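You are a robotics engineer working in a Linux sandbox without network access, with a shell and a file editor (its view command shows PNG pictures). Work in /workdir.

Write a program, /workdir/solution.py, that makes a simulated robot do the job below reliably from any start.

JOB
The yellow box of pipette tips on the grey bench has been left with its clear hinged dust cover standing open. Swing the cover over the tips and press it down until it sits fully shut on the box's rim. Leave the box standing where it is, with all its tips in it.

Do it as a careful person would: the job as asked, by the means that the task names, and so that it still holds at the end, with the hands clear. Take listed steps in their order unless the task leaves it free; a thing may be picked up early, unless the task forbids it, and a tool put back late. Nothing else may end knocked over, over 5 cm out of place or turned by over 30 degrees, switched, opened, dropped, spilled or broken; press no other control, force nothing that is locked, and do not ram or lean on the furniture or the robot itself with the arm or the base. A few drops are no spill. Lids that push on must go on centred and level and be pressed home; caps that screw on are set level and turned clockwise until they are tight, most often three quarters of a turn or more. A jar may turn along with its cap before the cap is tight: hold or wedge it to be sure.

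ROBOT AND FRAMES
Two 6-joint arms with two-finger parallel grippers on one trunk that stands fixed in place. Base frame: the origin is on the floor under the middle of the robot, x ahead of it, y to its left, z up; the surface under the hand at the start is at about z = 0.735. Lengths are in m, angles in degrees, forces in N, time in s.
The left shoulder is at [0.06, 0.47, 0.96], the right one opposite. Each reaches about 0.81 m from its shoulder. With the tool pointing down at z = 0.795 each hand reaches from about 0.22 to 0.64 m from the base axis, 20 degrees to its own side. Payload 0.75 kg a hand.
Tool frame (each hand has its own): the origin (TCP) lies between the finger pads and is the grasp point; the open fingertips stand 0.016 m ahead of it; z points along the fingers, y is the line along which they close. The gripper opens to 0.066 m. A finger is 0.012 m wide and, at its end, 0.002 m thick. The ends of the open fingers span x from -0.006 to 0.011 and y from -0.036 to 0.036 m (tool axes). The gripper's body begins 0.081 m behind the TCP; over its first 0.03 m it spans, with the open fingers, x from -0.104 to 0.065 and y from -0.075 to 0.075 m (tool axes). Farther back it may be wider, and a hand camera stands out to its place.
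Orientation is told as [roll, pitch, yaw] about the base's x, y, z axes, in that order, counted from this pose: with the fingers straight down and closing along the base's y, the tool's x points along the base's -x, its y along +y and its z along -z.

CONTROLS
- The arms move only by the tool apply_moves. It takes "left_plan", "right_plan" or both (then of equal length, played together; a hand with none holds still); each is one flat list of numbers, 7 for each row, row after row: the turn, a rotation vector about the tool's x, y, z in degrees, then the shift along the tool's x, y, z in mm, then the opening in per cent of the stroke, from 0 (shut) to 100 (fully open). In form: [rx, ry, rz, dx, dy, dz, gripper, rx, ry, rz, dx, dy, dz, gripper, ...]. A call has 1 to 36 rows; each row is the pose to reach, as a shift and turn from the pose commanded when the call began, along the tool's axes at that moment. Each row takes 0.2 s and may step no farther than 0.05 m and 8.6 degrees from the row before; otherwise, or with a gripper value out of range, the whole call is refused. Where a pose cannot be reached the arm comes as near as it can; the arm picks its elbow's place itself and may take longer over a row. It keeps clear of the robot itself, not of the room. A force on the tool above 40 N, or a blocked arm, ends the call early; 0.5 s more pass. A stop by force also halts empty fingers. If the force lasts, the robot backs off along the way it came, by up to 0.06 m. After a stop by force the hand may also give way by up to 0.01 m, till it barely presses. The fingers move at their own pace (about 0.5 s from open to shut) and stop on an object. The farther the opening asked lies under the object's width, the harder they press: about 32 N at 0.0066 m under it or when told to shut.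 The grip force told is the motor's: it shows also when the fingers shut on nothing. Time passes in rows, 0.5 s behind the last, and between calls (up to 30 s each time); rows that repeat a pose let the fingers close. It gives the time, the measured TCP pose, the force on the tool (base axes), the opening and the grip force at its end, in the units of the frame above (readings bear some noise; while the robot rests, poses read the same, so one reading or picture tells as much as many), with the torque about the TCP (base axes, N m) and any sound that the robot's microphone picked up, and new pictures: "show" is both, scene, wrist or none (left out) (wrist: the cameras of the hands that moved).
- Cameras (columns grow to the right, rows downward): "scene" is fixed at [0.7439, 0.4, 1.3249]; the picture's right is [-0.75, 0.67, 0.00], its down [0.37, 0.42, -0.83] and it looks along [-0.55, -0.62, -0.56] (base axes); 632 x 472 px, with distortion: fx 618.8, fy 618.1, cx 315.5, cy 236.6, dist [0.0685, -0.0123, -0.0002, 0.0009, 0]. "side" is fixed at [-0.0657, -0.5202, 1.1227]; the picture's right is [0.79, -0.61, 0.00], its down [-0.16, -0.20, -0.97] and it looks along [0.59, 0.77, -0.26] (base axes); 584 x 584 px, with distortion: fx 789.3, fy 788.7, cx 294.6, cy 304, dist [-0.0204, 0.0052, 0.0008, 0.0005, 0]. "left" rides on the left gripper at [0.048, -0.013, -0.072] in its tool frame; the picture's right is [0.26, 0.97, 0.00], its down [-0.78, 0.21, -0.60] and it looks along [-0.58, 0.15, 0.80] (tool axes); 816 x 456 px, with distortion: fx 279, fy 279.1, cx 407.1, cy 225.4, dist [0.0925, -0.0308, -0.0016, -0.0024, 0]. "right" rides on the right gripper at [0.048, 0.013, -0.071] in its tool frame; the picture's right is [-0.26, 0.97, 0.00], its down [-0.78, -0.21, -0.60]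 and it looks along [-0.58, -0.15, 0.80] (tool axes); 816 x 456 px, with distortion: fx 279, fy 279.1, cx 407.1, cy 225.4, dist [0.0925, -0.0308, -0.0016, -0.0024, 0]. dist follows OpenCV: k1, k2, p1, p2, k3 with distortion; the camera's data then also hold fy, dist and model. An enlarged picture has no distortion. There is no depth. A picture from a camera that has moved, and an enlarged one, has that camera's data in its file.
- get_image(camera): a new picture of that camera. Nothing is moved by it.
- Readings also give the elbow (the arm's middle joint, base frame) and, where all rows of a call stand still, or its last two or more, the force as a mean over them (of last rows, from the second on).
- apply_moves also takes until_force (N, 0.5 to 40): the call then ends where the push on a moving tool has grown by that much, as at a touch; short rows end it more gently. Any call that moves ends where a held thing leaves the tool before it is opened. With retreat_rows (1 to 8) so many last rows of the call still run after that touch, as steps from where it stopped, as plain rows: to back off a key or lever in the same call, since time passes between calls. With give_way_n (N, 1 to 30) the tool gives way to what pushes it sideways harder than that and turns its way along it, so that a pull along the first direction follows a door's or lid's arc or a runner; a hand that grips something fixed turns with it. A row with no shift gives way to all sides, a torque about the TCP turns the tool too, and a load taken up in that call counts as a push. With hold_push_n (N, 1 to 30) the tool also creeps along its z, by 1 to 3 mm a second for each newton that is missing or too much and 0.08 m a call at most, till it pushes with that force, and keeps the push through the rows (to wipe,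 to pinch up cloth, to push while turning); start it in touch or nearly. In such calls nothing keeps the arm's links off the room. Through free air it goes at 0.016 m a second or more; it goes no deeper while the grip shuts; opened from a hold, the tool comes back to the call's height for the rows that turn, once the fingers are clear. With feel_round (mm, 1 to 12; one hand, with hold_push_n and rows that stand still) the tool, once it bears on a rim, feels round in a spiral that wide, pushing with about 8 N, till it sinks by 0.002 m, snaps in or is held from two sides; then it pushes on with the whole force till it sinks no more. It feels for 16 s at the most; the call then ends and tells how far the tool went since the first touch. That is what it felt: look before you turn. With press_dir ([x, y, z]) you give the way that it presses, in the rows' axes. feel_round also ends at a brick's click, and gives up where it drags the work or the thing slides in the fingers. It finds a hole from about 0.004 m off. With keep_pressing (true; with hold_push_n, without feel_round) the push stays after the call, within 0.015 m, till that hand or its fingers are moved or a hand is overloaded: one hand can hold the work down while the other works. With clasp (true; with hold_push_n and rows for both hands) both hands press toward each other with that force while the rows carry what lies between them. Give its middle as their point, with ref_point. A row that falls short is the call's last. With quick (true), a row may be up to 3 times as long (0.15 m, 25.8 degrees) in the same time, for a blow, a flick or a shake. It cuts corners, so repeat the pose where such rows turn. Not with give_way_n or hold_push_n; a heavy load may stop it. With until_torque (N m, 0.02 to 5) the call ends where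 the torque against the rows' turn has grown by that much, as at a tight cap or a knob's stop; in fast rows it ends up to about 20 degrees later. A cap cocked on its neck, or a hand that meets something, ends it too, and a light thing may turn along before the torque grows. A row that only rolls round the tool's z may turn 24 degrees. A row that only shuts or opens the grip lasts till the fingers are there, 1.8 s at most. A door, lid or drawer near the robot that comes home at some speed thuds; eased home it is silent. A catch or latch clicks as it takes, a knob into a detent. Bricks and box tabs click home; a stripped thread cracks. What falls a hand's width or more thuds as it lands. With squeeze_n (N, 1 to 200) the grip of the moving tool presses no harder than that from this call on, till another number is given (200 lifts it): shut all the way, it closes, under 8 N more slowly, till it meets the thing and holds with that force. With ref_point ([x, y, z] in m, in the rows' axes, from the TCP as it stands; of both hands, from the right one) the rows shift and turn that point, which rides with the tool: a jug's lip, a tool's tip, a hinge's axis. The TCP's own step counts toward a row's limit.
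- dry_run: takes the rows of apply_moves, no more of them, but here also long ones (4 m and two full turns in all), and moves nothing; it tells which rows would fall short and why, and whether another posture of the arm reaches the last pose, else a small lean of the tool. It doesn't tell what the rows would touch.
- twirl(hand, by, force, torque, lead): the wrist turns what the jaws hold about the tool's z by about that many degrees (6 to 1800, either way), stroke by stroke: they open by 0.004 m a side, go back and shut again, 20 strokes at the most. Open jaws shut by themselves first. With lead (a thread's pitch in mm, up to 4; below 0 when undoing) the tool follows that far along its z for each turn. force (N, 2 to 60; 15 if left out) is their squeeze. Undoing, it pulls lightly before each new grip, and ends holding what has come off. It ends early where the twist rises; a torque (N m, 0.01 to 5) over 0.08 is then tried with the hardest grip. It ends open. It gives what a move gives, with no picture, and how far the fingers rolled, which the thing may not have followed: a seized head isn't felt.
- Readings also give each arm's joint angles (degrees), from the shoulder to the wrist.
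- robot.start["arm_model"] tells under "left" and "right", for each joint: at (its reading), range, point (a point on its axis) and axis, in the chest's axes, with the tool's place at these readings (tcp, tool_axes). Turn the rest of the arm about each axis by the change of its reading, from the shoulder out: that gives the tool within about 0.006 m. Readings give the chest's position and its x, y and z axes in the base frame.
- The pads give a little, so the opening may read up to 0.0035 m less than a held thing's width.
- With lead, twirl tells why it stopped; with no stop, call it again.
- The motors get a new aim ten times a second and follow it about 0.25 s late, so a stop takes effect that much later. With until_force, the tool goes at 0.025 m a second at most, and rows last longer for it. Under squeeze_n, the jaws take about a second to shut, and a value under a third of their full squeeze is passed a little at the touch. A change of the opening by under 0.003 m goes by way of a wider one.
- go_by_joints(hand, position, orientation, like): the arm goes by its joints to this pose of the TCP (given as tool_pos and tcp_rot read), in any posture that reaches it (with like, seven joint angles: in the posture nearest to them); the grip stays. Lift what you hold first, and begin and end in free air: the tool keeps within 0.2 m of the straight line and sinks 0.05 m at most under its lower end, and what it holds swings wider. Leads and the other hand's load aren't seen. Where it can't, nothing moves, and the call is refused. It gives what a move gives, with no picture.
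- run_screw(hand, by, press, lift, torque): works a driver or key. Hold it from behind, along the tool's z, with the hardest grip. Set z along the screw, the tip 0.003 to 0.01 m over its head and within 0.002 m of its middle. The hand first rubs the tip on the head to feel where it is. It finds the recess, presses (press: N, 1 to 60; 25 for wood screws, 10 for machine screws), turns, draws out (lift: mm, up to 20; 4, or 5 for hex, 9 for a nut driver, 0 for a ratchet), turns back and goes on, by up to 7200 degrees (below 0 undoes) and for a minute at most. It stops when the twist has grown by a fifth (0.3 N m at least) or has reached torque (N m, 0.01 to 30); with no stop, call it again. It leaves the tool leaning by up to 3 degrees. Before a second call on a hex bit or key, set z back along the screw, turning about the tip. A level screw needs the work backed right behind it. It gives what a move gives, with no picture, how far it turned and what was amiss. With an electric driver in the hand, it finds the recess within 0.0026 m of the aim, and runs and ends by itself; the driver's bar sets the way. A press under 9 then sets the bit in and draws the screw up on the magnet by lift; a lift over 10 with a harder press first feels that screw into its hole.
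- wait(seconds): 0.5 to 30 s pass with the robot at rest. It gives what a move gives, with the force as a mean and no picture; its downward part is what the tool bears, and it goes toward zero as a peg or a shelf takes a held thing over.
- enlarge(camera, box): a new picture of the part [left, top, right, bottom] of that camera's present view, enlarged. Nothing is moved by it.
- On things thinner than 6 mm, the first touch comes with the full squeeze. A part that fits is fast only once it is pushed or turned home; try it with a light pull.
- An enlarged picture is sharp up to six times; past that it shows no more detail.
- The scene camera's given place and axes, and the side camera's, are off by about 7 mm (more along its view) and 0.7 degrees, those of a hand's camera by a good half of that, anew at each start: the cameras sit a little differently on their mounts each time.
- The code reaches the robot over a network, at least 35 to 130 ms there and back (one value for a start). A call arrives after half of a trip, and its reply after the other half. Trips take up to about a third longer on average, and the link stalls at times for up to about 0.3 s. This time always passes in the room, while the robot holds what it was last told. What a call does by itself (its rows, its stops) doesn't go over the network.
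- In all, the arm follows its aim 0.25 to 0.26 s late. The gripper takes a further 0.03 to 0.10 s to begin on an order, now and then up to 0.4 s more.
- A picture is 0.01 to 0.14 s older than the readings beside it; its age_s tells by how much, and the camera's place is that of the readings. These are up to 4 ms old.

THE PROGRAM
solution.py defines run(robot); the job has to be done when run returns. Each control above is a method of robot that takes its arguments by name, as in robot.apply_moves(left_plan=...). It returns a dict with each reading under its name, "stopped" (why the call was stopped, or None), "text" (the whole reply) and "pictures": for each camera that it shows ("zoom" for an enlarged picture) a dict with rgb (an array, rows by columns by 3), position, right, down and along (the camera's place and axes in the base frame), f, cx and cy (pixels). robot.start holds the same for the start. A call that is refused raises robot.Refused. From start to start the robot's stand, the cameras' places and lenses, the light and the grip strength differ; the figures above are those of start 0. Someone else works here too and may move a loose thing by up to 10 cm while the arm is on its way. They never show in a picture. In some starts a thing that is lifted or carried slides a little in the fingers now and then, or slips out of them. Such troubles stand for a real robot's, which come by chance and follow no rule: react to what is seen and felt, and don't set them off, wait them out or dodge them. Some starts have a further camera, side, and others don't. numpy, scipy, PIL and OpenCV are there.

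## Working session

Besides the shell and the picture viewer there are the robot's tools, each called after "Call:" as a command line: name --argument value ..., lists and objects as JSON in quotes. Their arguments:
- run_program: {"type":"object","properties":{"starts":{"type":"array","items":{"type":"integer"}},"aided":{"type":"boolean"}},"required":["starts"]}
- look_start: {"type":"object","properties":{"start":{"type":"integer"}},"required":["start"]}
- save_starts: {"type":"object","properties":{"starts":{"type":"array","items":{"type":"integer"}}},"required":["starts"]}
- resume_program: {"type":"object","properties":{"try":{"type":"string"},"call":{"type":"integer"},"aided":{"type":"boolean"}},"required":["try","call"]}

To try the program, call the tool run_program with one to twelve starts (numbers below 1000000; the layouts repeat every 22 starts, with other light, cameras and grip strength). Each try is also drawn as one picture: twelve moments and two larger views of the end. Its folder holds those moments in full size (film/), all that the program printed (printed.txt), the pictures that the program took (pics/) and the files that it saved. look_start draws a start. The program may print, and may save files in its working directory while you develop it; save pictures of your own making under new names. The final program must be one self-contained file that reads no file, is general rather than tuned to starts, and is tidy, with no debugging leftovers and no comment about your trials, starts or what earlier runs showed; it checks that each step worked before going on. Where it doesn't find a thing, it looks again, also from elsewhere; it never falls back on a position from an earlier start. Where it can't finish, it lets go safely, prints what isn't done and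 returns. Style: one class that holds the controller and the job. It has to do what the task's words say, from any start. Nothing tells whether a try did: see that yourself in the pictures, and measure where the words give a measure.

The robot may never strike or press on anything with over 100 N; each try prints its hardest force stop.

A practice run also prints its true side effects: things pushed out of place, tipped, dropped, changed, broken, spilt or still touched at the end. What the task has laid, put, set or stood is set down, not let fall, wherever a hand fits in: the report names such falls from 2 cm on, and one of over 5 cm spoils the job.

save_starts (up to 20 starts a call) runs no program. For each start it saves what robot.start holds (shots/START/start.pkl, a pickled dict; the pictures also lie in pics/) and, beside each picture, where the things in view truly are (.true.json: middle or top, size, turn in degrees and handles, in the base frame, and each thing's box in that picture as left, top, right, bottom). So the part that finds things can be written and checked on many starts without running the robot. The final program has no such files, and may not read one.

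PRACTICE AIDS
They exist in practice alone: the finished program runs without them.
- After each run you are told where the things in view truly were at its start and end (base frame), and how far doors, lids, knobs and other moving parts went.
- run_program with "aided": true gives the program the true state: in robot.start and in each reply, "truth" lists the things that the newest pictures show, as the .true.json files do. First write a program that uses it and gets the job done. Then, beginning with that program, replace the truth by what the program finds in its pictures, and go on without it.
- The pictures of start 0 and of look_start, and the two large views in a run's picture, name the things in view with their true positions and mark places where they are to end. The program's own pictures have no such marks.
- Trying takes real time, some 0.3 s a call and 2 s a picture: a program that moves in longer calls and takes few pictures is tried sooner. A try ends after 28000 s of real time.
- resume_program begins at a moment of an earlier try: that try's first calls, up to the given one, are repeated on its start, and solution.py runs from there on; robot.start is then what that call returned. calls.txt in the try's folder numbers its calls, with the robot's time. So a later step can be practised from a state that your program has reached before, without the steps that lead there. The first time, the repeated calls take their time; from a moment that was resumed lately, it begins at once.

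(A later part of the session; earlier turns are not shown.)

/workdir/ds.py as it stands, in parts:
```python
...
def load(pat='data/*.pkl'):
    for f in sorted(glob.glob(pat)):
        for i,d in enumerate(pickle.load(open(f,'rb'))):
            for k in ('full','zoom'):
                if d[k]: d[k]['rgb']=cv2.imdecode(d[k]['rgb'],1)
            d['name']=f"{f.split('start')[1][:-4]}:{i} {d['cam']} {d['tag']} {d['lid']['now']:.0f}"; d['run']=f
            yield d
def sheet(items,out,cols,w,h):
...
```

```bash
cd /workdir; cat ev.py ev2.py ev3.py ds.py ov.py kin.py mont.py; ls runs; ls runs/* | head -50; ls data
```

```text
import sys,time,pickle
from ds import *
from vis import *
from multiprocessing import Pool
def one(d):
    sp=yellow_spots(d['full'])
    if not sp or not d['zoom']: return d['name'],None
    t=time.time()
    F=fit_box(d['zoom'],sp[0],np.radians(4 if d['cam']=='left' else .7),np.radians(np.arange(0,360,15)+7))
    if not F: return d['name'],None
    T=np.radians(d['box']['yaw']-90)
    G=fit_box(d['zoom'],sp[0],np.radians(4 if d['cam']=='left' else .7),[T+.05])
    sc=cover_scores(F[0]); sg=cover_scores(G[0])
    for f in F+G: del f['grid'],f['filled']
    for f in F+G: f['view']={k:v for k,v in f['view'].items() if k!='rgb'}
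    return d['name'],dict(F=F,G=G,sc=sc,sg=sg,t=time.time()-t,true=np.r_[d['box']['centre'][:2],np.radians(d['box']['yaw']-90)],lid=d['lid']['now'],cam=d['cam'],tag=d['tag'],n=len(sp))
if __name__=='__main__':
    with Pool(2) as P: R=dict(P.imap(one,load()))
    pickle.dump(R,open('fits.pkl','wb'))
import pickle,numpy as np
R=pickle.load(open('fits.pkl','rb')); print('none',[k for k,v in R.items() if v is None]); R={k:v for k,v in R.items() if v}
print('time',np.mean([v['t'] for v in R.values()]),'multi',sum(v['n']>1 for v in R.values()))
rows={}
for k,v in R.items():
    f=v['F'][0]; e=f['box']-v['true']; e[2]=(e[2]+np.pi)%(2*np.pi)-np.pi; flip=abs(e[2])>np.pi/2; yaw=np.degrees((e[2]+np.pi/2)%np.pi-np.pi/2)
    ef,ea=(e[1]-e[0])*707,(e[0]+e[1])*707
    if f['overlap']>.8: rows.setdefault((v['cam']=='left',v['tag']),[]).append([ef,ea,yaw,flip,f['overlap'],f['angle']-v['lid']])
    if f['overlap']>.8 and (abs(yaw)>8 or np.hypot(ef,ea)>30): print('BAD',k,f"{ef:.0f} {ea:.0f} yaw {yaw:.0f} ov {f['overlap']:.2f} ang {f['angle']:.0f} cost {f['cost']:.0f}")
print('low',[f"{k} {v['F'][0]['overlap']:.2f}" for k,v in R.items() if v['F'][0]['overlap']<=.8])
np.set_printoptions(precision=2,suppress=True,linewidth=200)
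for k,r in sorted(rows.items()):
    r=np.array(r); print(k,len(r),'mean',r.mean(0),'sd',r.std(0))
import pickle,numpy as np
from vis import ANGLES
R={k:v for k,v in pickle.load(open('fits.pkl','rb')).items() if v}
print('side/angle, global fit, open lid')
o=[]
for k,v in R.items():
    if v['tag'] not in('start','open'): continue
    f=v['F'][0]; sc=v['sc']; flip=np.cos(f['box'][2]-v['true'][2])<0
    if flip: sc=sc[::-1]
    o.append(f"{k.split()[0]}{v['cam'][:2]} {f['overlap']:.2f} {ANGLES[sc[0].argmax()]:.0f} m{sc[0].max()-sc[1].max():.2f}")
print(' | '.join(o))
print('tracking')
for cam in ('left','s'):
  o=[]
  for k,v in R.items():
    if not v['cam'].startswith(cam): continue
    g=v['G'][0]; a=ANGLES[v['sg'][0].argmax()]; e=g['box']-v['true']
    if cam=='left' and v['lid']<60: o.append((v['lid'],f"{v['lid']:.1f}:{g['angle']:.1f}/{a:.0f}"))
    elif (abs(a-v['lid'])>4 or np.hypot(*e[:2])>.025) and g['overlap']>.8: o.append((v['lid'],f"[{k} {g['overlap']:.2f} {a:.0f} e{np.hypot(*e[:2])*1000:.0f}]"))
  print(cam,*[x for _,x in sorted(o)])
print('low',[f"{k} {v['G'][0]['overlap']:.2f} e{np.hypot(*(v['G'][0]['box']-v['true'])[:2])*1000:.0f}" for k,v in R.items() if v['G'][0]['overlap']<=.85])
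import pickle,glob,cv2,numpy as np
def load(pat='data/*.pkl'):
    for f in sorted(glob.glob(pat)):
        for i,d in enumerate(pickle.load(open(f,'rb'))):
            for k in ('full','zoom'):
                if d[k]: d[k]['rgb']=cv2.imdecode(d[k]['rgb'],1)
            d['name']=f"{f.split('start')[1][:-4]}:{i} {d['cam']} {d['tag']} {d['lid']['now']:.0f}"; d['run']=f
            yield d
def sheet(items,out,cols,w,h):
    ims=[]
    for im,t in items:
        im=im[:,:,::-1] if im.ndim==3 else cv2.cvtColor(im,cv2.COLOR_GRAY2BGR)
        k=min(w/im.shape[1],h/im.shape[0]); im=cv2.resize(im,None,fx=k,fy=k,interpolation=cv2.INTER_AREA)
        c=np.zeros((h,w,3),np.uint8); c[:im.shape[0],:im.shape[1]]=im[:h,:w]; cv2.putText(c,t,(3,14),0,0.45,(0,0,255),1); ims.append(c)
    while len(ims)%cols: ims.append(np.zeros_like(ims[0]))
    cv2.imwrite(out,np.vstack([np.hstack(ims[i:i+cols]) for i in range(0,len(ims),cols)]))
import sys,pickle
from ds import *
from vis import *
R=pickle.load(open('fits.pkl','rb')); want=sys.argv[3:]; items={}
for d in load():
    k=d['name'].split()[0]
    if k not in want or not R[d['name']]: continue
    f=R[d['name']]['F'][0]; im=d['zoom']['rgb']; v=f['view']
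    K=2; m=bare_yellow(im); im=cv2.resize(im,None,fx=K,fy=K,interpolation=cv2.INTER_CUBIC)
    m=cv2.resize(m,None,fx=K,fy=K,interpolation=cv2.INTER_NEAREST)
    cv2.drawContours(im,cv2.findContours(m,cv2.RETR_EXTERNAL,cv2.CHAIN_APPROX_NONE)[0],-1,(255,0,0),1)
    allp=[]
    for P,c in ((placed(BODY,f['box']),(0,255,0)),(placed(COVER,f['box'],d['lid']['now'] if 'T' in sys.argv[2] else f['angle']),(0,0,255))):
        o=(outline(v,P)+.5)*K-.5; allp.append(o); cv2.polylines(im,[np.round(o*16).astype(np.int32)],True,c,1,cv2.LINE_AA,4)
    a=np.vstack(allp); l,t=np.maximum(a.min(0)-25,0).astype(int); r,b=(a.max(0)+25).astype(int)
    items[k]=(im[t:b,l:r],d['name']+f" a{f['angle']:.1f} ov{f['overlap']:.2f}")
w=int(sys.argv[1]); sheet([items[k] for k in want if k in items],'m.png',1800//w,w,int(w*.9))
import numpy as np,pickle
from scipy.spatial.transform import Rotation as Rot
from scipy.optimize import least_squares
s=pickle.load(open('shots/0/start.pkl','rb'))
def fk(m,q):
    R=np.eye(3);t=np.zeros(3)
    for a,p,d in zip(m['axis'],m['point'],np.radians(np.array(q)-m['at'])):
        a=np.array(a);p=np.array(p)
        if np.linalg.norm(a)<.5: continue
        Ri=Rot.from_rotvec(a/np.linalg.norm(a)*d).as_matrix()
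        t=t+R@(p-Ri@p);R=R@Ri
    return R@np.array(m['tcp'])+t+[0,0,.96],R@np.array(m['tool_axes']).T
def ik(m,p,R,q0=None):
    q0=np.array(m['at'] if q0 is None else q0)
    def f(q):
        pp,RR=fk(m,q); return np.r_[(pp-p)*1000,Rot.from_matrix(RR@R.T).as_rotvec()*200,(q-q0)*1e-3]
    r=least_squares(f,q0); return r.x,np.linalg.norm(r.fun[:6])
if __name__=='__main__':
  up=np.array([0,0,1.]);f=np.array([-1,1,0])/2**.5;ax=np.array([1,1,0])/2**.5
  m=s['arm_model']['right']
  for c in ([.456,-.018],[.421,.088],[.456,.053],[.53,.12],[.40,.18]):
    pv=np.r_[c,.781]-f*.044
    for tilt,az,roll in ((50,30,0),(50,45,0),(60,30,0),(60,30,60),(60,30,-60),(70,25,0)):
        t,a=np.radians([tilt,az])
        z=np.sin(t)*(np.cos(a)*ax+np.sin(a)*f)-np.cos(t)*up
        y=np.cross(up,z);y/=np.linalg.norm(y);x=np.cross(y,z)
        R=np.c_[x,y,z]@Rot.from_euler('z',roll,degrees=True).as_matrix()
        out=[]
        for tip in (pv-f*.085+up*.12,pv-f*.08+up*.04,pv+f*.065+up*.026):
            q,e=ik(m,tip-.016*z,R); out.append(f'{np.round(np.delete(q,2)).astype(int)} e{e:.0f}')
        print(c,tilt,az,roll,*out)
import sys,cv2,numpy as np
out,cols,w,h=sys.argv[1],int(sys.argv[2]),int(sys.argv[3]),int(sys.argv[4])
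ims=[]
for f in sys.argv[5:]:
    im=cv2.imread(f); k=min(w/im.shape[1],h/im.shape[0]); im=cv2.resize(im,None,fx=k,fy=k,interpolation=cv2.INTER_AREA if k<1 else cv2.INTER_CUBIC)
    c=np.zeros((h,w,3),np.uint8); c[:im.shape[0],:im.shape[1]]=im[:h,:w]
    p=f.split('/'); cv2.putText(c,(p[1] if len(p)>2 else '')+' '+p[-1][:-4],(3,14),0,0.45,(0,0,255),1); ims.append(c)
while len(ims)%cols: ims.append(np.zeros_like(ims[0]))
cv2.imwrite(out,np.vstack([np.hstack(ims[i:i+cols]) for i in range(0,len(ims),cols)]))
003_start0
004_start0
005_start1
006_start0
007_start1
008_start1
008_start11
008_start14
008_start2
008_start20
008_start3
008_start4
008_start5
008_start6
008_start7
008_start8
008_start9
runs/003_start0:
calls.txt
film
film.png
pics
printed.txt
solution.py

runs/004_start0:
calls.txt
film
film.png
pics
printed.txt
solution.py

runs/005_start1:
calls.txt
data.pkl
film
film.png
pics
printed.txt
solution.py

runs/006_start0:
calls.txt
film
film.png
pics
printed.txt
solution.py

runs/007_start1:
calls.txt
film
film.png
pics
printed.txt
solution.py

runs/008_start1:
calls.txt
data.pkl
film
film.png
log.txt
pics
printed.txt
solution.py
008_start1.pkl
008_start11.pkl
008_start14.pkl
008_start2.pkl
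008_start20.pkl
008_start3.pkl
008_start4.pkl
008_start5.pkl
008_start6.pkl
008_start7.pkl
008_start8.pkl
008_start9.pkl
```

View /workdir/start0/pics/000_scene.png

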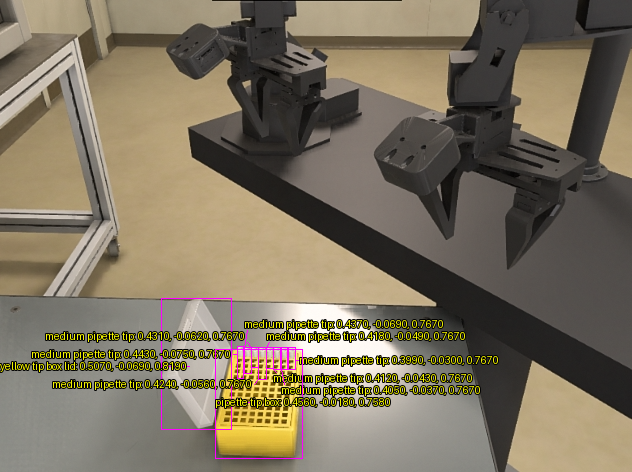

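```bash
cd /workdir; cat runs/008_start1/log.txt; echo; echo; cat runs/008_start11/log.txt; echo; for d in runs/008*; do echo $d $(cat $d/printed.txt); done
```

```text
3.6 left [0.3757, 0.2142, 0.9144] [2.0, -1.4, 5.9] [27.0, 2.2, 0.0, 126.6, 53.0, 31.9, -100.0] None [0.421, 0.088, 0.758] -135.0 110.5 []
6.6 right [0.5133, -0.0154, 0.9359] [-17.6, -11.4, -0.9] [37.2, 38.5, 0.0, 67.6, 41.0, 42.0, -61.0] None [0.421, 0.088, 0.758] -135.0 110.5 []
8.0 right [0.5165, -0.0115, 0.8247] [3.1, 0.9, 4.3] [37.2, 49.1, 0.0, 71.0, 56.0, 32.5, -79.6] None [0.421, 0.088, 0.758] -135.0 110.5 []
14.8 right [0.4356, 0.0685, 0.8515] [2.2, 0.1, 5.4] [49.7, 45.6, 0.0, 72.1, 45.7, 25.4, -61.0] None [0.421, 0.089, 0.758] -135.0 51.7 []
16.5 right [0.4608, 0.0354, 0.9093] [-1.7, -0.6, -8.4] [45.2, 39.9, 0.0, 69.5, 37.2, 36.6, -53.2] None [0.421, 0.089, 0.758] -135.0 51.1 []
19.7 right [0.4633, 0.0346, 0.9259] [-7.2, -8.4, -4.2] [48.0, 38.7, 0.0, 66.1, 18.0, 38.6, 62.6] None [0.421, 0.089, 0.758] -135.0 51.1 []
24.9 right [0.4113, 0.0721, 0.8308] [-9.7, -14.9, 4.2] [55.1, 45.6, 0.0, 73.0, 16.7, 22.8, 67.0] None [0.421, 0.089, 0.758] -135.0 20.3 []
27.3 right [0.4052, 0.078, 0.8276] [-9.0, -14.9, 4.2] [56.0, 46.1, 0.0, 72.6, 15.3, 22.4, 68.9] None [0.421, 0.089, 0.758] -135.0 15.2 []
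28.9 right [0.406, 0.0789, 0.8246] [-8.3, -12.4, 5.1] [56.0, 46.6, 0.0, 72.4, 15.3, 22.0, 68.9] None [0.421, 0.089, 0.758] -135.0 12.4 []
30.2 right [0.4059, 0.0791, 0.8231] [-4.1, -6.3, 4.3] [56.1, 46.8, 0.0, 72.3, 15.6, 21.7, 68.7] None [0.421, 0.089, 0.758] -135.0 11.1 []
31.4 right [0.4062, 0.0798, 0.8227] [-4.6, -6.7, 5.3] [56.1, 46.9, 0.0, 72.3, 15.7, 21.5, 68.6] None [0.421, 0.089, 0.758] -135.0 10.6 []
32.6 right [0.4061, 0.0795, 0.8204] [-3.9, -6.2, 5.0] [56.1, 47.2, 0.0, 72.3, 15.8, 21.3, 68.4] None [0.421, 0.089, 0.758] -135.0 8.5 []
34.0 right [0.4029, 0.0754, 0.8861] [-0.7, -1.2, -9.1] [56.1, 40.9, 0.0, 69.6, 10.8, 32.2, 73.9] None [0.42, 0.089, 0.758] -135.0 4.7 []
37.3 right [0.4068, 0.0812, 0.8271] [0.3, 1.3, 5.8] [56.1, 46.7, 0.0, 72.0, 15.5, 21.7, 68.7] None [0.42, 0.089, 0.758] -135.0 4.7 []
38.5 right [0.4027, 0.0762, 0.8841] [-1.0, -1.5, -7.9] [56.2, 41.1, 0.0, 69.6, 10.6, 32.0, 74.3] None [0.42, 0.089, 0.758] -135.0 4.7 []
41.8 right [0.4062, 0.0823, 0.8267] [1.2, 3.9, 5.3] [56.2, 46.8, 0.0, 71.9, 15.6, 21.6, 68.7] None [0.42, 0.089, 0.758] -135.0 4.7 []
44.2 right [0.4055, 0.0817, 0.8167] [-2.5, -3.5, 5.2] [56.2, 47.7, 0.0, 72.0, 16.2, 20.9, 68.0] None [0.42, 0.089, 0.758] -135.0 4.7 []
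45.8 right [0.4059, 0.0819, 0.8146] [-1.1, -0.9, 4.6] [56.2, 48.0, 0.0, 72.0, 16.5, 20.5, 67.7] None [0.42, 0.089, 0.758] -135.0 3.0 []
47.4 right [0.4061, 0.082, 0.8112] [-1.6, -0.2, 5.2] [56.2, 48.4, 0.0, 72.1, 16.9, 20.0, 67.3] None [0.421, 0.089, 0.758] -135.0 -0.0 ['heard: thud']
49.0 right [0.4064, 0.0829, 0.811] [-0.1, 0.4, 7.3] [56.2, 48.5, 0.0, 72.1, 17.4, 19.3, 66.9] None [0.421, 0.09, 0.758] -135.0 -0.0 []
50.6 right [0.4071, 0.0839, 0.8107] [-6.7, -9.7, 10.8] [56.2, 48.6, 0.0, 72.1, 17.8, 18.9, 66.6] None [0.422, 0.091, 0.758] -135.0 -0.0 []
52.0 right [0.4016, 0.0757, 0.8846] [0.6, -0.9, -8.1] [56.2, 40.9, 0.0, 69.9, 10.7, 31.9, 74.1] None [0.42, 0.087, 0.758] -135.0 -0.0 []

3.7 left [0.4106, 0.1797, 0.9149] [0.0, -0.5, 4.3] [29.5, 9.4, 0.0, 116.6, 49.5, 31.7, -93.8] None [0.456, 0.053, 0.758] -135.0 110.5 []
9.2 right [0.5508, -0.0405, 0.9228] [-19.4, -11.7, 0.1] [33.1, 43.3, 0.0, 60.6, 39.1, 46.8, -61.6] None [0.456, 0.053, 0.758] -135.0 110.5 []
10.7 right [0.5528, -0.037, 0.8118] [3.2, 3.4, 3.9] [33.1, 53.5, 0.0, 63.8, 50.7, 37.2, -77.2] None [0.456, 0.053, 0.758] -135.0 110.5 []
17.7 right [0.4721, 0.0438, 0.8365] [2.3, 0.7, 5.6] [45.3, 48.5, 0.0, 68.6, 44.5, 29.3, -63.0] None [0.456, 0.053, 0.758] -135.0 26.0 []
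19.4 right [0.4976, 0.0126, 0.8944] [-0.2, -0.3, -8.6] [40.9, 44.0, 0.0, 64.1, 36.4, 41.0, -55.1] None [0.456, 0.053, 0.758] -135.0 25.2 []
22.6 right [0.4989, 0.0129, 0.9072] [-7.7, -7.7, -5.8] [43.9, 42.5, 0.0, 62.1, 19.2, 41.2, 58.1] None [0.456, 0.053, 0.758] -135.0 25.2 []
28.0 right [0.4495, 0.048, 0.8206] [0.4, -1.4, 5.4] [50.4, 47.6, 0.0, 70.8, 20.9, 24.9, 59.0] None [0.456, 0.053, 0.758] -135.0 7.5 []
29.2 right [0.4399, 0.0509, 0.8676] [-1.3, -1.3, -8.6] [51.5, 43.3, 0.0, 67.9, 14.2, 34.0, 67.0] None [0.456, 0.053, 0.758] -135.0 2.8 []
32.3 right [0.4427, 0.0562, 0.8258] [2.5, 3.7, 5.6] [51.5, 47.4, 0.0, 70.2, 18.9, 25.3, 61.7] None [0.456, 0.053, 0.758] -135.0 2.8 []
33.5 right [0.4403, 0.0526, 0.8671] [-0.5, -1.2, -8.5] [51.6, 43.8, 0.0, 67.3, 14.1, 34.2, 67.3] None [0.456, 0.053, 0.758] -135.0 2.8 []
36.8 right [0.4419, 0.0564, 0.8257] [1.9, 2.9, 5.9] [51.6, 47.3, 0.0, 70.2, 18.9, 25.3, 61.7] None [0.456, 0.053, 0.758] -135.0 2.8 []
39.2 right [0.4421, 0.0563, 0.8182] [2.1, 4.5, 4.9] [51.6, 48.1, 0.0, 70.3, 19.7, 24.5, 60.7] None [0.456, 0.053, 0.758] -135.0 2.8 []
40.9 right [0.4417, 0.0561, 0.8141] [1.6, 4.4, 4.5] [51.6, 48.5, 0.0, 70.4, 20.1, 24.0, 60.3] None [0.456, 0.053, 0.758] -135.0 1.4 []
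42.5 right [0.4424, 0.0564, 0.8118] [-2.8, -0.7, 7.5] [51.5, 48.7, 0.0, 70.6, 20.7, 23.4, 59.8] None [0.456, 0.054, 0.758] -135.0 -0.0 []
44.1 right [0.4431, 0.0571, 0.8117] [-2.7, -3.5, 8.9] [51.5, 48.9, 0.0, 70.6, 21.0, 22.9, 59.6] None [0.457, 0.055, 0.758] -135.0 -0.0 []
45.8 right [0.4437, 0.0579, 0.8114] [-3.1, -4.2, 10.5] [51.5, 48.9, 0.0, 70.6, 21.4, 22.5, 59.2] None [0.458, 0.055, 0.758] -135.0 -0.0 []
47.2 right [0.4392, 0.0517, 0.8672] [0.0, -1.8, -8.6] [51.6, 43.5, 0.0, 67.8, 14.1, 33.9, 67.2] None [0.453, 0.05, 0.758] -135.0 -0.0 []
runs/008_start1 err -6,-8,-5 hover[110 0,0,0] behind[110 0,0,0] swung[52 1,1,0] off[51 1,1,0] a[8 1,1,0] b[5 1,0,0] a[5 1,0,0] b[5 1,0,0] z 0.799 end[-0 0,-1,0] 1
runs/008_start11 err 5,3,-5 hover[110 0,0,0] behind[110 0,0,0] swung[26 0,0,0] off[25 0,0,0] a[8 0,0,0] b[3 0,0,0] a[3 0,0,0] b[3 0,0,0] z 0.799 end[-0 0,-4,0] 0
runs/008_start14 err 0,-0,2 hover[110 0,0,0] behind[110 0,0,0] swung[51 1,0,0] off[51 1,0,0] a[12 1,0,0] b[9 1,-1,0] a[4 1,-1,0] b[-0 1,-1,0] z 0.801 end[-0 0,-4,0] 1
runs/008_start2 err -9,4,-3 hover[110 0,0,0] behind[110 0,0,0] swung[40 1,1,0] off[39 1,1,0] a[12 1,1,0] b[10 0,0,0] a[3 0,0,0] b[-0 0,0,0] z 0.802 end[-0 1,-2,0] 1
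runs/008_start20 err 8,-14,-3 hover[110 0,0,0] behind[110 0,0,0] swung[25 1,1,0] off[23 0,0,0] a[10 0,0,0] b[5 0,0,0] a[1 0,0,0] b[-0 1,-2,0] z 0.798 end[-0 0,-4,1] 0
runs/008_start3 err 1,-2,-4 hover[110 0,0,0] behind[110 0,0,0] swung[36 1,1,0] off[35 1,1,0] a[12 1,1,0] b[10 0,0,0] a[6 0,0,0] b[3 0,0,0] z 0.799 end[-0 0,-1,0] 0
runs/008_start4 err 3,4,0 hover[110 0,0,0] behind[110 0,0,0] swung[41 1,1,0] off[41 1,1,0] a[15 1,1,0] b[14 1,1,0] a[4 1,1,0] b[0 0,0,0] z 0.803 end[-0 0,-3,0] 1
runs/008_start5 err 11,2,-2 hover[110 0,0,0] behind[110 0,0,0] swung[33 0,0,0] off[32 0,0,0] a[9 0,0,0] b[9 0,0,0] a[3 0,0,0] b[0 0,0,0] z 0.808 end[-0 0,-1,0] 1
runs/008_start6 err 9,-3,-6 hover[110 0,0,0] behind[110 0,0,0] swung[48 1,1,0] off[48 1,1,0] a[13 1,1,0] b[9 1,1,0] a[6 1,1,0] b[3 0,0,0] z 0.793 end[-0 0,-1,0] 1
runs/008_start7 err -4,8,-0 hover[110 0,0,0] behind[110 0,0,0] swung[44 1,0,0] off[44 1,0,0] a[12 1,0,0] b[10 1,0,0] a[4 1,0,0] b[0 1,0,0] z 0.802 end[-0 1,-3,0] 1
runs/008_start8 err 3,9,-1 hover[110 0,0,0] behind[110 0,0,0] swung[41 1,1,0] off[41 1,1,0] a[7 1,1,0] b[4 1,1,0] a[3 1,1,0] b[-0 1,-1,0] z 0.801 end[-0 1,-1,0] 1
runs/008_start9 err 7,17,-3 hover[110 0,0,0] behind[110 0,0,0] swung[36 1,1,0] off[36 1,1,0] a[9 0,0,0] b[6 0,0,0] a[4 0,0,0] b[1 0,0,0] z 0.802 end[-0 1,-1,0] 1
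```

```bash
cd /workdir; cat > t.py <<'E'
import pickle,numpy as np
np.set_printoptions(precision=3,suppress=True,linewidth=200)
for i in range(40):
    s=pickle.load(open(f'shots/{i}/start.pkl','rb'))
    print(i,np.array(s['left_tool_pos']),np.array(s['left_tcp_rot']),np.array(s['right_tool_pos']),np.array(s['right_tcp_rot']),s['pictures']['scene']['position'],s['pictures']['side']['position'] if 'side' in s['pictures'] else None)
print(s.keys()); print(s['arm_model']['right']); print(s['text'])
E
python3 t.py
```

```text
0 [0.323 0.147 1.012] [0.7 0.5 0. ] [ 0.33  -0.129  1.023] [-0.6  0.5  0. ] [0.744 0.4   1.325] [-0.066 -0.52   1.123]
1 [0.39  0.264 1.056] [0.4 0.5 0. ] [ 0.351 -0.043  0.971] [-0.7  0.4  0.1] [0.049 0.412 1.453] [0.644 0.622 1.207]
2 [0.363 0.208 1.021] [ 0.5  0.5 -0.1] [ 0.276 -0.089  1.085] [-0.6  0.3  0.1] [0.785 0.32  1.385] [-0.174  0.458  1.057]
3 [0.278 0.086 1.084] [0.7 0.4 0. ] [ 0.302 -0.184  1.104] [-0.5  0.3  0.1] [0.915 0.482 1.637] [ 0.596 -0.665  1.081]
4 [0.344 0.238 1.047] [ 0.4  0.4 -0.1] [ 0.284 -0.06   1.058] [-0.6  0.2  0. ] [0.754 0.467 1.283] [ 0.263 -0.903  1.225]
5 [0.321 0.151 1.017] [ 0.4  0.3 -0.1] [ 0.334 -0.117  1.011] [-0.5  0.5  0.1] [ 0.707 -0.312  1.419] [0.715 0.567 1.123]
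6 [0.328 0.136 1.043] [0.5 0.4 0. ] [ 0.262 -0.124  1.069] [-0.6  0.3  0. ] [ 0.718 -0.44   1.352] [0.806 0.409 1.184]
7 [0.356 0.221 1.057] [0.5 0.5 0. ] [ 0.351 -0.046  1.   ] [-0.6  0.4  0.1] [ 0.573 -0.43   1.314] [0.79  0.535 1.083]
8 [0.381 0.256 1.066] [0.3 0.5 0. ] [ 0.345 -0.076  0.972] [-0.5  0.3  0. ] [0.949 0.406 1.719] [ 0.546 -0.543  1.161]
9 [0.332 0.124 1.026] [ 0.5  0.4 -0.1] [ 0.306 -0.178  1.077] [-0.5  0.3  0.1] [0.754 0.211 1.44 ] [-0.157 -0.473  1.177]
10 [0.335 0.251 1.049] [ 0.3  0.4 -0.1] [ 0.343 -0.088  1.021] [-0.7  0.4  0.1] [0.662 0.476 1.37 ] [0.507 1.056 1.159]
11 [0.362 0.209 1.035] [ 0.4  0.4 -0.1] [ 0.348 -0.687  0.966] [1.2 1.8 0. ] [-0.084  0.238  1.605] [0.885 0.405 1.314]
12 [0.43  0.348 1.002] [ 0.1  0.6 -0.1] [ 0.352 -0.041  0.994] [-0.6  0.4  0.1] [0.708 0.337 1.514] [0.136 1.106 1.176]
13 [0.315 0.164 1.073] [0.6 0.3 0. ] [ 0.341 -0.093  1.036] [-0.6  0.4  0. ] [0.733 0.447 1.325] [ 0.534 -0.557  1.229]
14 [0.441 0.303 1.032] [ 0.1  0.6 -0.1] [ 0.344 -0.083  1.008] [-0.7  0.4  0.1] [-0.008  0.404  1.437] [0.772 0.635 1.102]
15 [0.296 0.194 1.104] [0.4 0.3 0. ] [ 0.343 -0.09   1.008] [-0.6  0.4  0.1] [0.747 0.426 1.335] [-0.083  0.537  1.124]
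16 [0.303 0.184 1.077] [0.5 0.3 0. ] [ 0.276 -0.092  1.089] [-0.7  0.3  0. ] [0.76  0.408 1.321] [ 0.733 -0.495  1.17 ]
17 [0.301 0.187 1.101] [0.5 0.4 0. ] [ 0.343 -0.088  0.972] [-0.5  0.4  0. ] [0.815 0.38  1.297] [0.564 1.009 1.191]
18 [0.303 0.184 1.076] [0.4 0.3 0. ] [ 0.282 -0.067  1.048] [-0.7  0.2  0. ] [0.253 0.543 1.394] [ 0.627 -0.554  1.164]
19 [0.399 0.251 0.999] [0.4 0.5 0. ] [ 0.345 -0.08   0.999] [-0.7  0.4  0.1] [-0.055  0.419  1.316] [0.56  0.674 1.158]
20 [0.371 0.193 1.007] [ 0.5  0.5 -0.1] [ 0.349 -0.687  0.967] [1.2 1.7 0.1] [-0.134  0.316  1.497] [-0.547  0.627  1.175]
21 [0.344 0.238 1.021] [0.4 0.5 0. ] [ 0.338 -0.104  1.013] [-0.4  0.4  0.2] [0.824 0.372 1.317] [-0.077  0.484  1.218]
22 [0.327 0.137 1.007] [ 0.6  0.5 -0.1] [ 0.304 -0.182  1.08 ] [-0.5  0.3  0.1] [ 0.624 -0.535  1.323] [-0.138 -0.482  1.187]
23 [0.347 0.234 1.069] [ 0.5  0.5 -0.1] [ 0.352 -0.044  1.027] [-0.7  0.5  0.1] [0.029 0.366 1.478] [0.73  0.538 1.21 ]
24 [0.345 0.237 1.072] [0.4 0.4 0. ] [ 0.333 -0.12   1.05 ] [-0.6  0.5  0. ] [0.72  0.233 1.488] [ 0.434 -0.595  1.14 ]
25 [0.277 0.086 1.09 ] [0.6 0.4 0. ] [ 0.361 -0.211  1.029] [-0.4  0.5  0.2] [0.606 0.479 1.326] [ 0.435 -0.706  1.056]
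26 [0.353 0.279 1.037] [ 0.4  0.5 -0.1] [ 0.279 -0.079  1.062] [-0.6  0.3  0.1] [-0.064  0.444  1.347] [0.823 0.481 1.157]
27 [0.366 0.203 1.05 ] [ 0.4  0.7 -0.1] [ 0.344 -0.082  0.972] [-0.6  0.3  0.1] [0.691 0.302 1.481] [ 0.515 -0.573  1.145]
28 [0.39  0.15  0.973] [ 0.5  0.5 -0.1] [ 0.317 -0.159  1.082] [-0.6  0.3  0. ] [0.771 0.291 1.397] [ 0.854 -0.832  1.307]
29 [0.299 0.191 1.101] [0.5 0.3 0. ] [ 0.344 -0.08   0.972] [-0.5  0.5  0.2] [0.259 0.596 1.363] [ 0.558 -0.547  1.127]
30 [0.356 0.22  1.068] [ 0.3  0.5 -0.1] [ 0.329 -0.132  1.023] [-0.5  0.4  0. ] [0.39  0.629 1.281] [-0.052 -0.456  1.183]
31 [0.338 0.107 1.038] [0.5 0.4 0. ] [ 0.372 -0.191  1.018] [-0.5  0.5  0.1] [ 0.04  -0.395  1.448] [0.885 0.295 1.216]
32 [0.398 0.316 1.096] [0.3 0.5 0. ] [ 0.285 -0.051  1.049] [-0.7  0.3  0. ] [0.804 0.454 1.364] [ 0.692 -0.466  1.158]
33 [0.314 0.164 1.048] [0.5 0.4 0. ] [ 0.337 -0.109  1.016] [-0.5  0.3  0. ] [0.718 0.493 1.282] [-0.118  0.513  1.097]
34 [0.361 0.21  1.049] [0.4 0.5 0. ] [ 0.347 -0.071  0.973] [-0.6  0.4  0.1] [-0.012  0.402  1.43 ] [ 0.84  -0.713  1.342]
35 [0.26  0.13  1.094] [0.6 0.2 0. ] [ 0.343 -0.087  1.006] [-0.6  0.4  0.1] [0.606 0.538 1.324] [-0.037 -0.486  1.174]
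36 [0.339 0.245 1.087] [ 0.3  0.4 -0.1] [ 0.285 -0.053  1.042] [-0.8  0.4  0.1] [-0.088  0.369  1.388] [ 0.491 -0.551  1.103]
37 [0.355 0.221 1.032] [0.3 0.5 0.1] [ 0.329 -0.131  1.006] [-0.5  0.5  0.1] [0.056 0.377 1.461] [0.743 0.568 1.11 ]
38 [0.323 0.147 1.002] [ 0.6  0.4 -0.1] [ 0.272 -0.101  1.069] [-0.6  0.3  0.1] [0.698 0.265 1.479] [-0.112  0.523  1.125]
39 [0.382 0.169 0.972] [0.6 0.6 0. ] [ 0.344 -0.083  1.021] [-0.7  0.4  0. ] [0.851 0.337 1.3  ] [0.395 0.691 1.137]
dict_keys(['stopped', 'text', 'time_s', 'left_tool_pos', 'left_tcp_rot', 'left_ft_force', 'left_torque', 'left_finger_gap', 'left_grasp_force', 'left_joint angles', 'left_elbow', 'right_tool_pos', 'right_tcp_rot', 'right_ft_force', 'right_torque', 'right_finger_gap', 'right_grasp_force', 'right_joint angles', 'right_elbow', 'chest position', 'chest axes', 'pictures', 'arm_model'])
{'at': [53.75, 25.63, 0.0, 61.37, -0.03, 93.82, 53.66], 'range': [[-175.0, 175.0], [-104.0, 70.0], [0.0, 0.0], [2.0, 178.0], [-175.0, 175.0], [-105.0, 126.0], [-175.0, 175.0]], 'point': [[0.06, -0.47, -0.0481], [0.06, -0.47, 0.0], [0.06, -0.47, 0.0], [0.1685, -0.3221, 0.2447], [0.2866, -0.161, 0.2552], [0.3456, -0.0805, 0.2604], [0.3448, -0.0817, 0.1557]], 'axis': [[0.0, 0.0, 1.0], [-0.8064, 0.5913, 0.0], [0.0, 0.0, 0.0], [-0.8064, 0.5913, 0.0], [0.5905, 0.8053, 0.0523], [-0.8064, 0.5914, -0.0005], [-0.0081, -0.0119, -0.9999]], 'slides': [False, False, False, False, False, False, False], 'tcp': [0.3441, -0.0828, 0.0607], 'tool_axes': [[-1.0, -0.0007, 0.0073], [-0.0008, 0.9999, -0.0119], [-0.0073, -0.0119, -0.9999]]}
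time_s: 0.0
left_tool_pos: [0.3823, 0.1688, 0.9721]
left_tcp_rot: [0.6, 0.6, 0.0]
left_ft_force: [0.5, -1.3, -0.6]
left_torque: [-0.01, 0.0, 0.01]
left_finger_gap: 0.0658
left_grasp_force: 0.1
left_joint angles: [43.0, 18.0, 0.0, 82.6, 0.0, 80.3, 43.0]
left_elbow: [0.1678, 0.3695, 1.2265]
right_tool_pos: [0.3441, -0.083, 1.0207]
right_tcp_rot: [-0.7, 0.4, 0.0]
right_ft_force: [0.0, -0.1, 0.4]
right_torque: [0.03, 0.01, 0.01]
right_finger_gap: 0.066
right_grasp_force: 0.1
right_joint angles: [53.7, 25.6, 0.0, 61.4, 0.0, 93.8, 53.7]
right_elbow: [0.1675, -0.3223, 1.2078]
chest position: [-0.0001, 0.0001, 0.96]
chest axes: [[1.0, 0.0, 0.0], [0.0, 1.0, 0.0], [0.0, 0.0, 1.0]]
```

View /workdir/runs/008_start1/film.png

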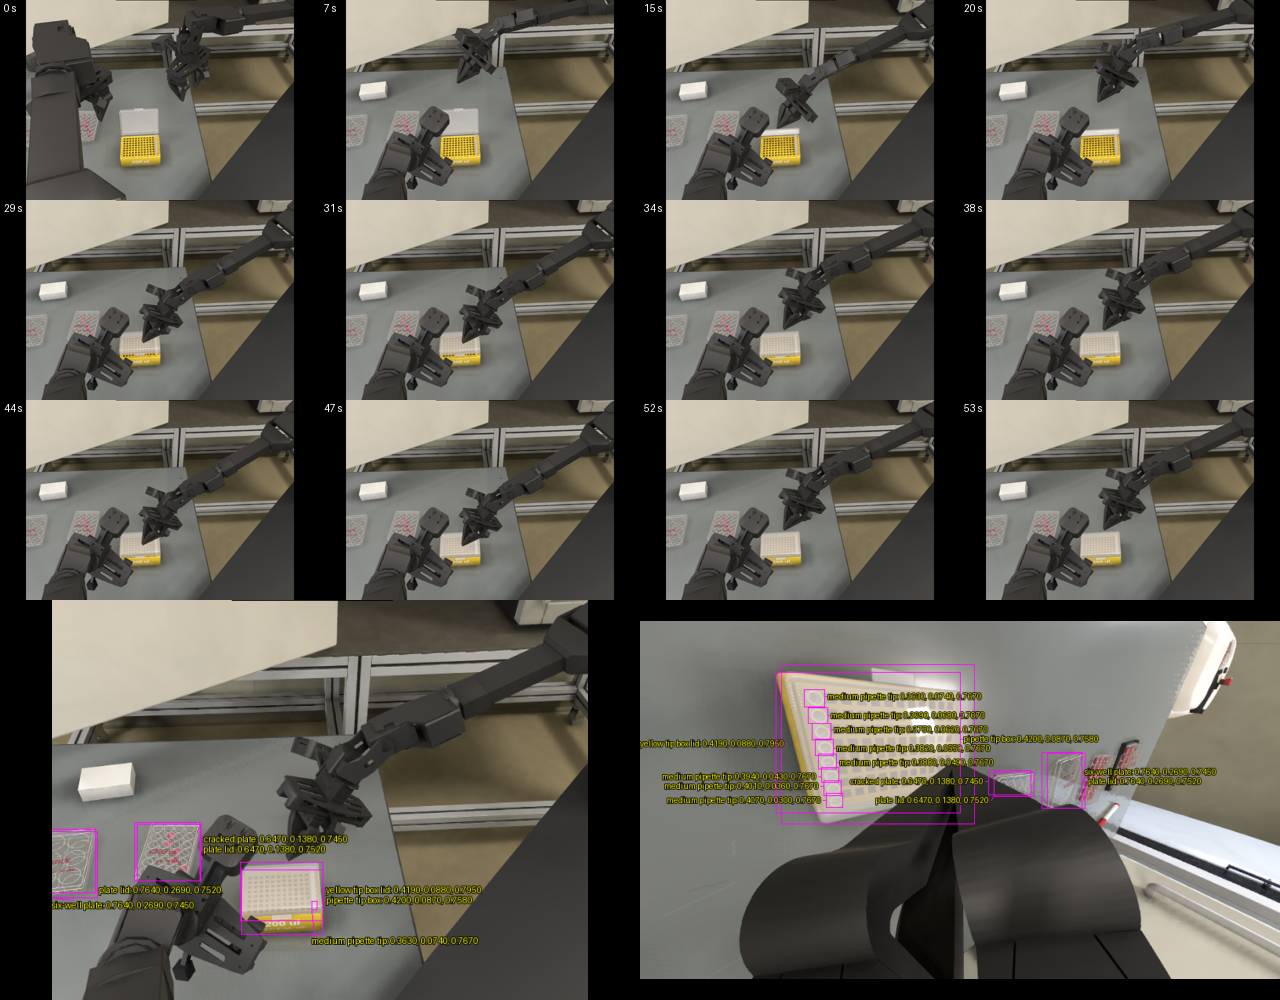

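```bash
cd /workdir; export OMP_NUM_THREADS=1 OPENBLAS_NUM_THREADS=1; cat > t.py <<'E'
import pickle,numpy as np
from ds import *
np.set_printoptions(precision=0,suppress=True,linewidth=200)
R={k:v for k,v in pickle.load(open('fits.pkl','rb')).items() if v}
runs={}
for k,v in R.items():
    g=v['G'][0]; e=g['box']-v['true']; ef,ea=(e[1]-e[0])*707,(e[0]+e[1])*707
    runs.setdefault(k.split(':')[0],{}).setdefault(v['cam'],[]).append(f"{v['tag'][:2]} {ef:.0f},{ea:.0f}({g['overlap']:.2f})")
for r,c in runs.items():
    print(r,'L',*c['left']); print('   sc',*c.get('scene',[])[:2],' si',*c.get('side',[])[:2])
sheet([(d['full']['rgb'],d['name']) for d in load() if d['cam']=='left' and d['tag']=='behind'],'m.png',3,544,304)
E
python3 t.py
```

```text
1 L op 3,-6(0.95) be 4,-6(0.95) mi 3,-7(0.95) aj 2,-5(0.95) aj 3,-5(0.95) sh 3,-5(0.94)
   sc st -7,1(0.95) be -6,0(0.87)  si st -2,-1(0.93) be -1,-1(0.93)
11 L op 10,11(0.95) be 10,11(0.95) mi 12,10(0.96) aj 11,11(0.96) aj 11,11(0.96) sh 10,11(0.94)
   sc st -21,4(0.94) be -22,3(0.94)  si st 2,-14(0.94) be 3,-14(0.94)
14 L op 0,-16(0.95) be 0,-17(0.95) mi -2,-17(0.95) aj 2,-16(0.95) aj 1,-16(0.95) sh 1,-16(0.94)
   sc st 7,7(0.95) be 7,7(0.94)  si st -8,-6(0.93) be -8,-5(0.93)
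2 L op -4,6(0.95) be -4,6(0.95) mi -0,6(0.95) aj 1,7(0.96) aj 0,8(0.93) sh -0,8(0.95)
   sc st 5,12(0.92) be 6,10(0.92)  si st -21,-6(0.96) be -21,-6(0.96)
20 L op -11,-8(0.95) be -10,-8(0.95) mi -7,-10(0.95) aj -9,-9(0.97) aj -9,-9(0.95) sh -9,-9(0.95)
   sc st -8,-4(0.94) be -8,-4(0.94)  si st -16,1(0.96) be -16,1(0.96)
3 L op -2,10(0.95) be -2,11(0.95) mi -2,10(0.95) aj -1,11(0.96) aj -1,12(0.96) sh -2,11(0.94)
   sc st 4,-2(0.91) be 4,-4(0.92)  si st 10,-5(0.88) be 8,-2(0.83)
4 L op -8,3(0.95) be -8,3(0.95) mi -12,1(0.95) aj -8,2(0.95) aj -8,4(0.95) sh -9,4(0.95)
   sc st -2,-7(0.93) be -2,-8(0.93)  si st 2,3(0.77) be -2,1(0.77)
5 L op -5,5(0.95) be -6,5(0.95) mi -5,5(0.95) aj -4,4(0.96) aj -5,5(0.94) sh -5,5(0.95)
   sc st 10,-10(0.90) mi -1,-9(0.02)  si st -2,-3(0.93) be -2,-3(0.93)
6 L op -5,-17(0.95) be -5,-17(0.95) mi -6,-18(0.95) aj -5,-19(0.95) aj -4,-18(0.95) sh -6,-18(0.95)
   sc st 7,-0(0.88) mi 3,-7(0.95)  si st -1,-10(0.95) be -1,-10(0.95)
7 L op -9,10(0.95) be -9,11(0.95) mi -10,11(0.95) aj -9,11(0.95) aj -10,11(0.94) sh -10,12(0.95)
   sc st 3,-1(0.85) be 83,36(0.54)  si st 5,3(0.95) be 5,3(0.95)
8 L op -1,4(0.95) be -1,4(0.95) mi -0,3(0.95) aj -0,4(0.95) aj -0,5(0.95) sh -1,6(0.95)
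   sc st -6,-8(0.92) be -16,-9(0.92)  si st 13,0(0.85) be -1,-9(0.51)
9 L op -5,2(0.95) be -4,1(0.95) mi -4,0(0.95) aj -4,2(0.95) aj -5,2(0.94) sh -6,2(0.94)
   sc st 3,8(0.92) be -10,10(0.92)  si st 2,11(0.97) be 2,12(0.98)
```

View /workdir/m.png

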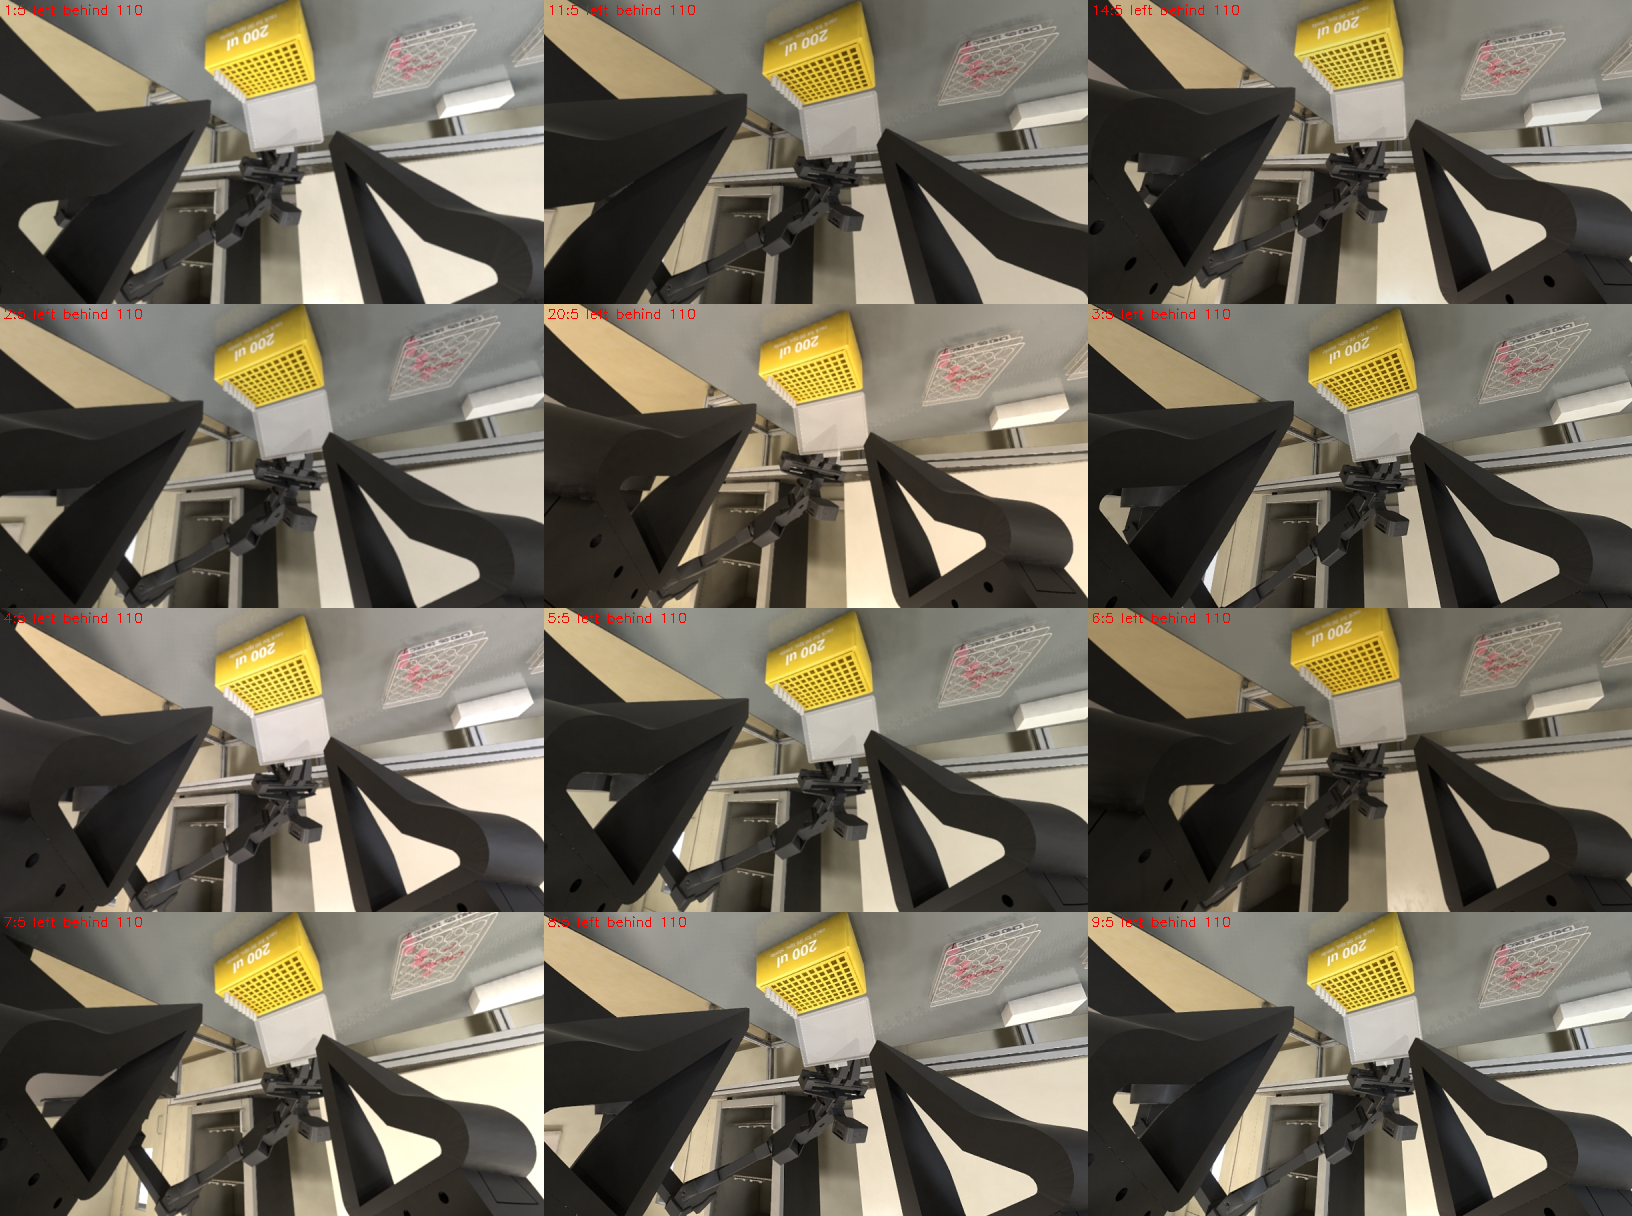

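```bash
cd /workdir; cp head2.py solution.py; cat >> solution.py <<'E'
def run(robot):
    r=robot
    def show(l,h='right'):
        print(l['stopped'],l[h+'_tool_pos'],l[h+'_tcp_rot'],[x for x in l['text'].split('\n') if not x.startswith(('left','right','chest','time'))],[k for k in l if not k.startswith(('left','right','chest'))], list(l.get('pictures',{})))
    show(r.start)
    rows=[]
    for i in range(10): rows+=[0,0,0,-40*(i+1),0,0,100]
    print(r.dry_run(right_plan=rows))
    show(r.apply_moves(right_plan=rows))
    show(r.apply_moves(right_plan=[0,0,0,0,0,0,100]))
    rows=[]
    for i in range(4): rows+=[0,0,0,40*(i+1),0,0,100]
    show(r.apply_moves(right_plan=rows))
E
```

```text
(no output)
```

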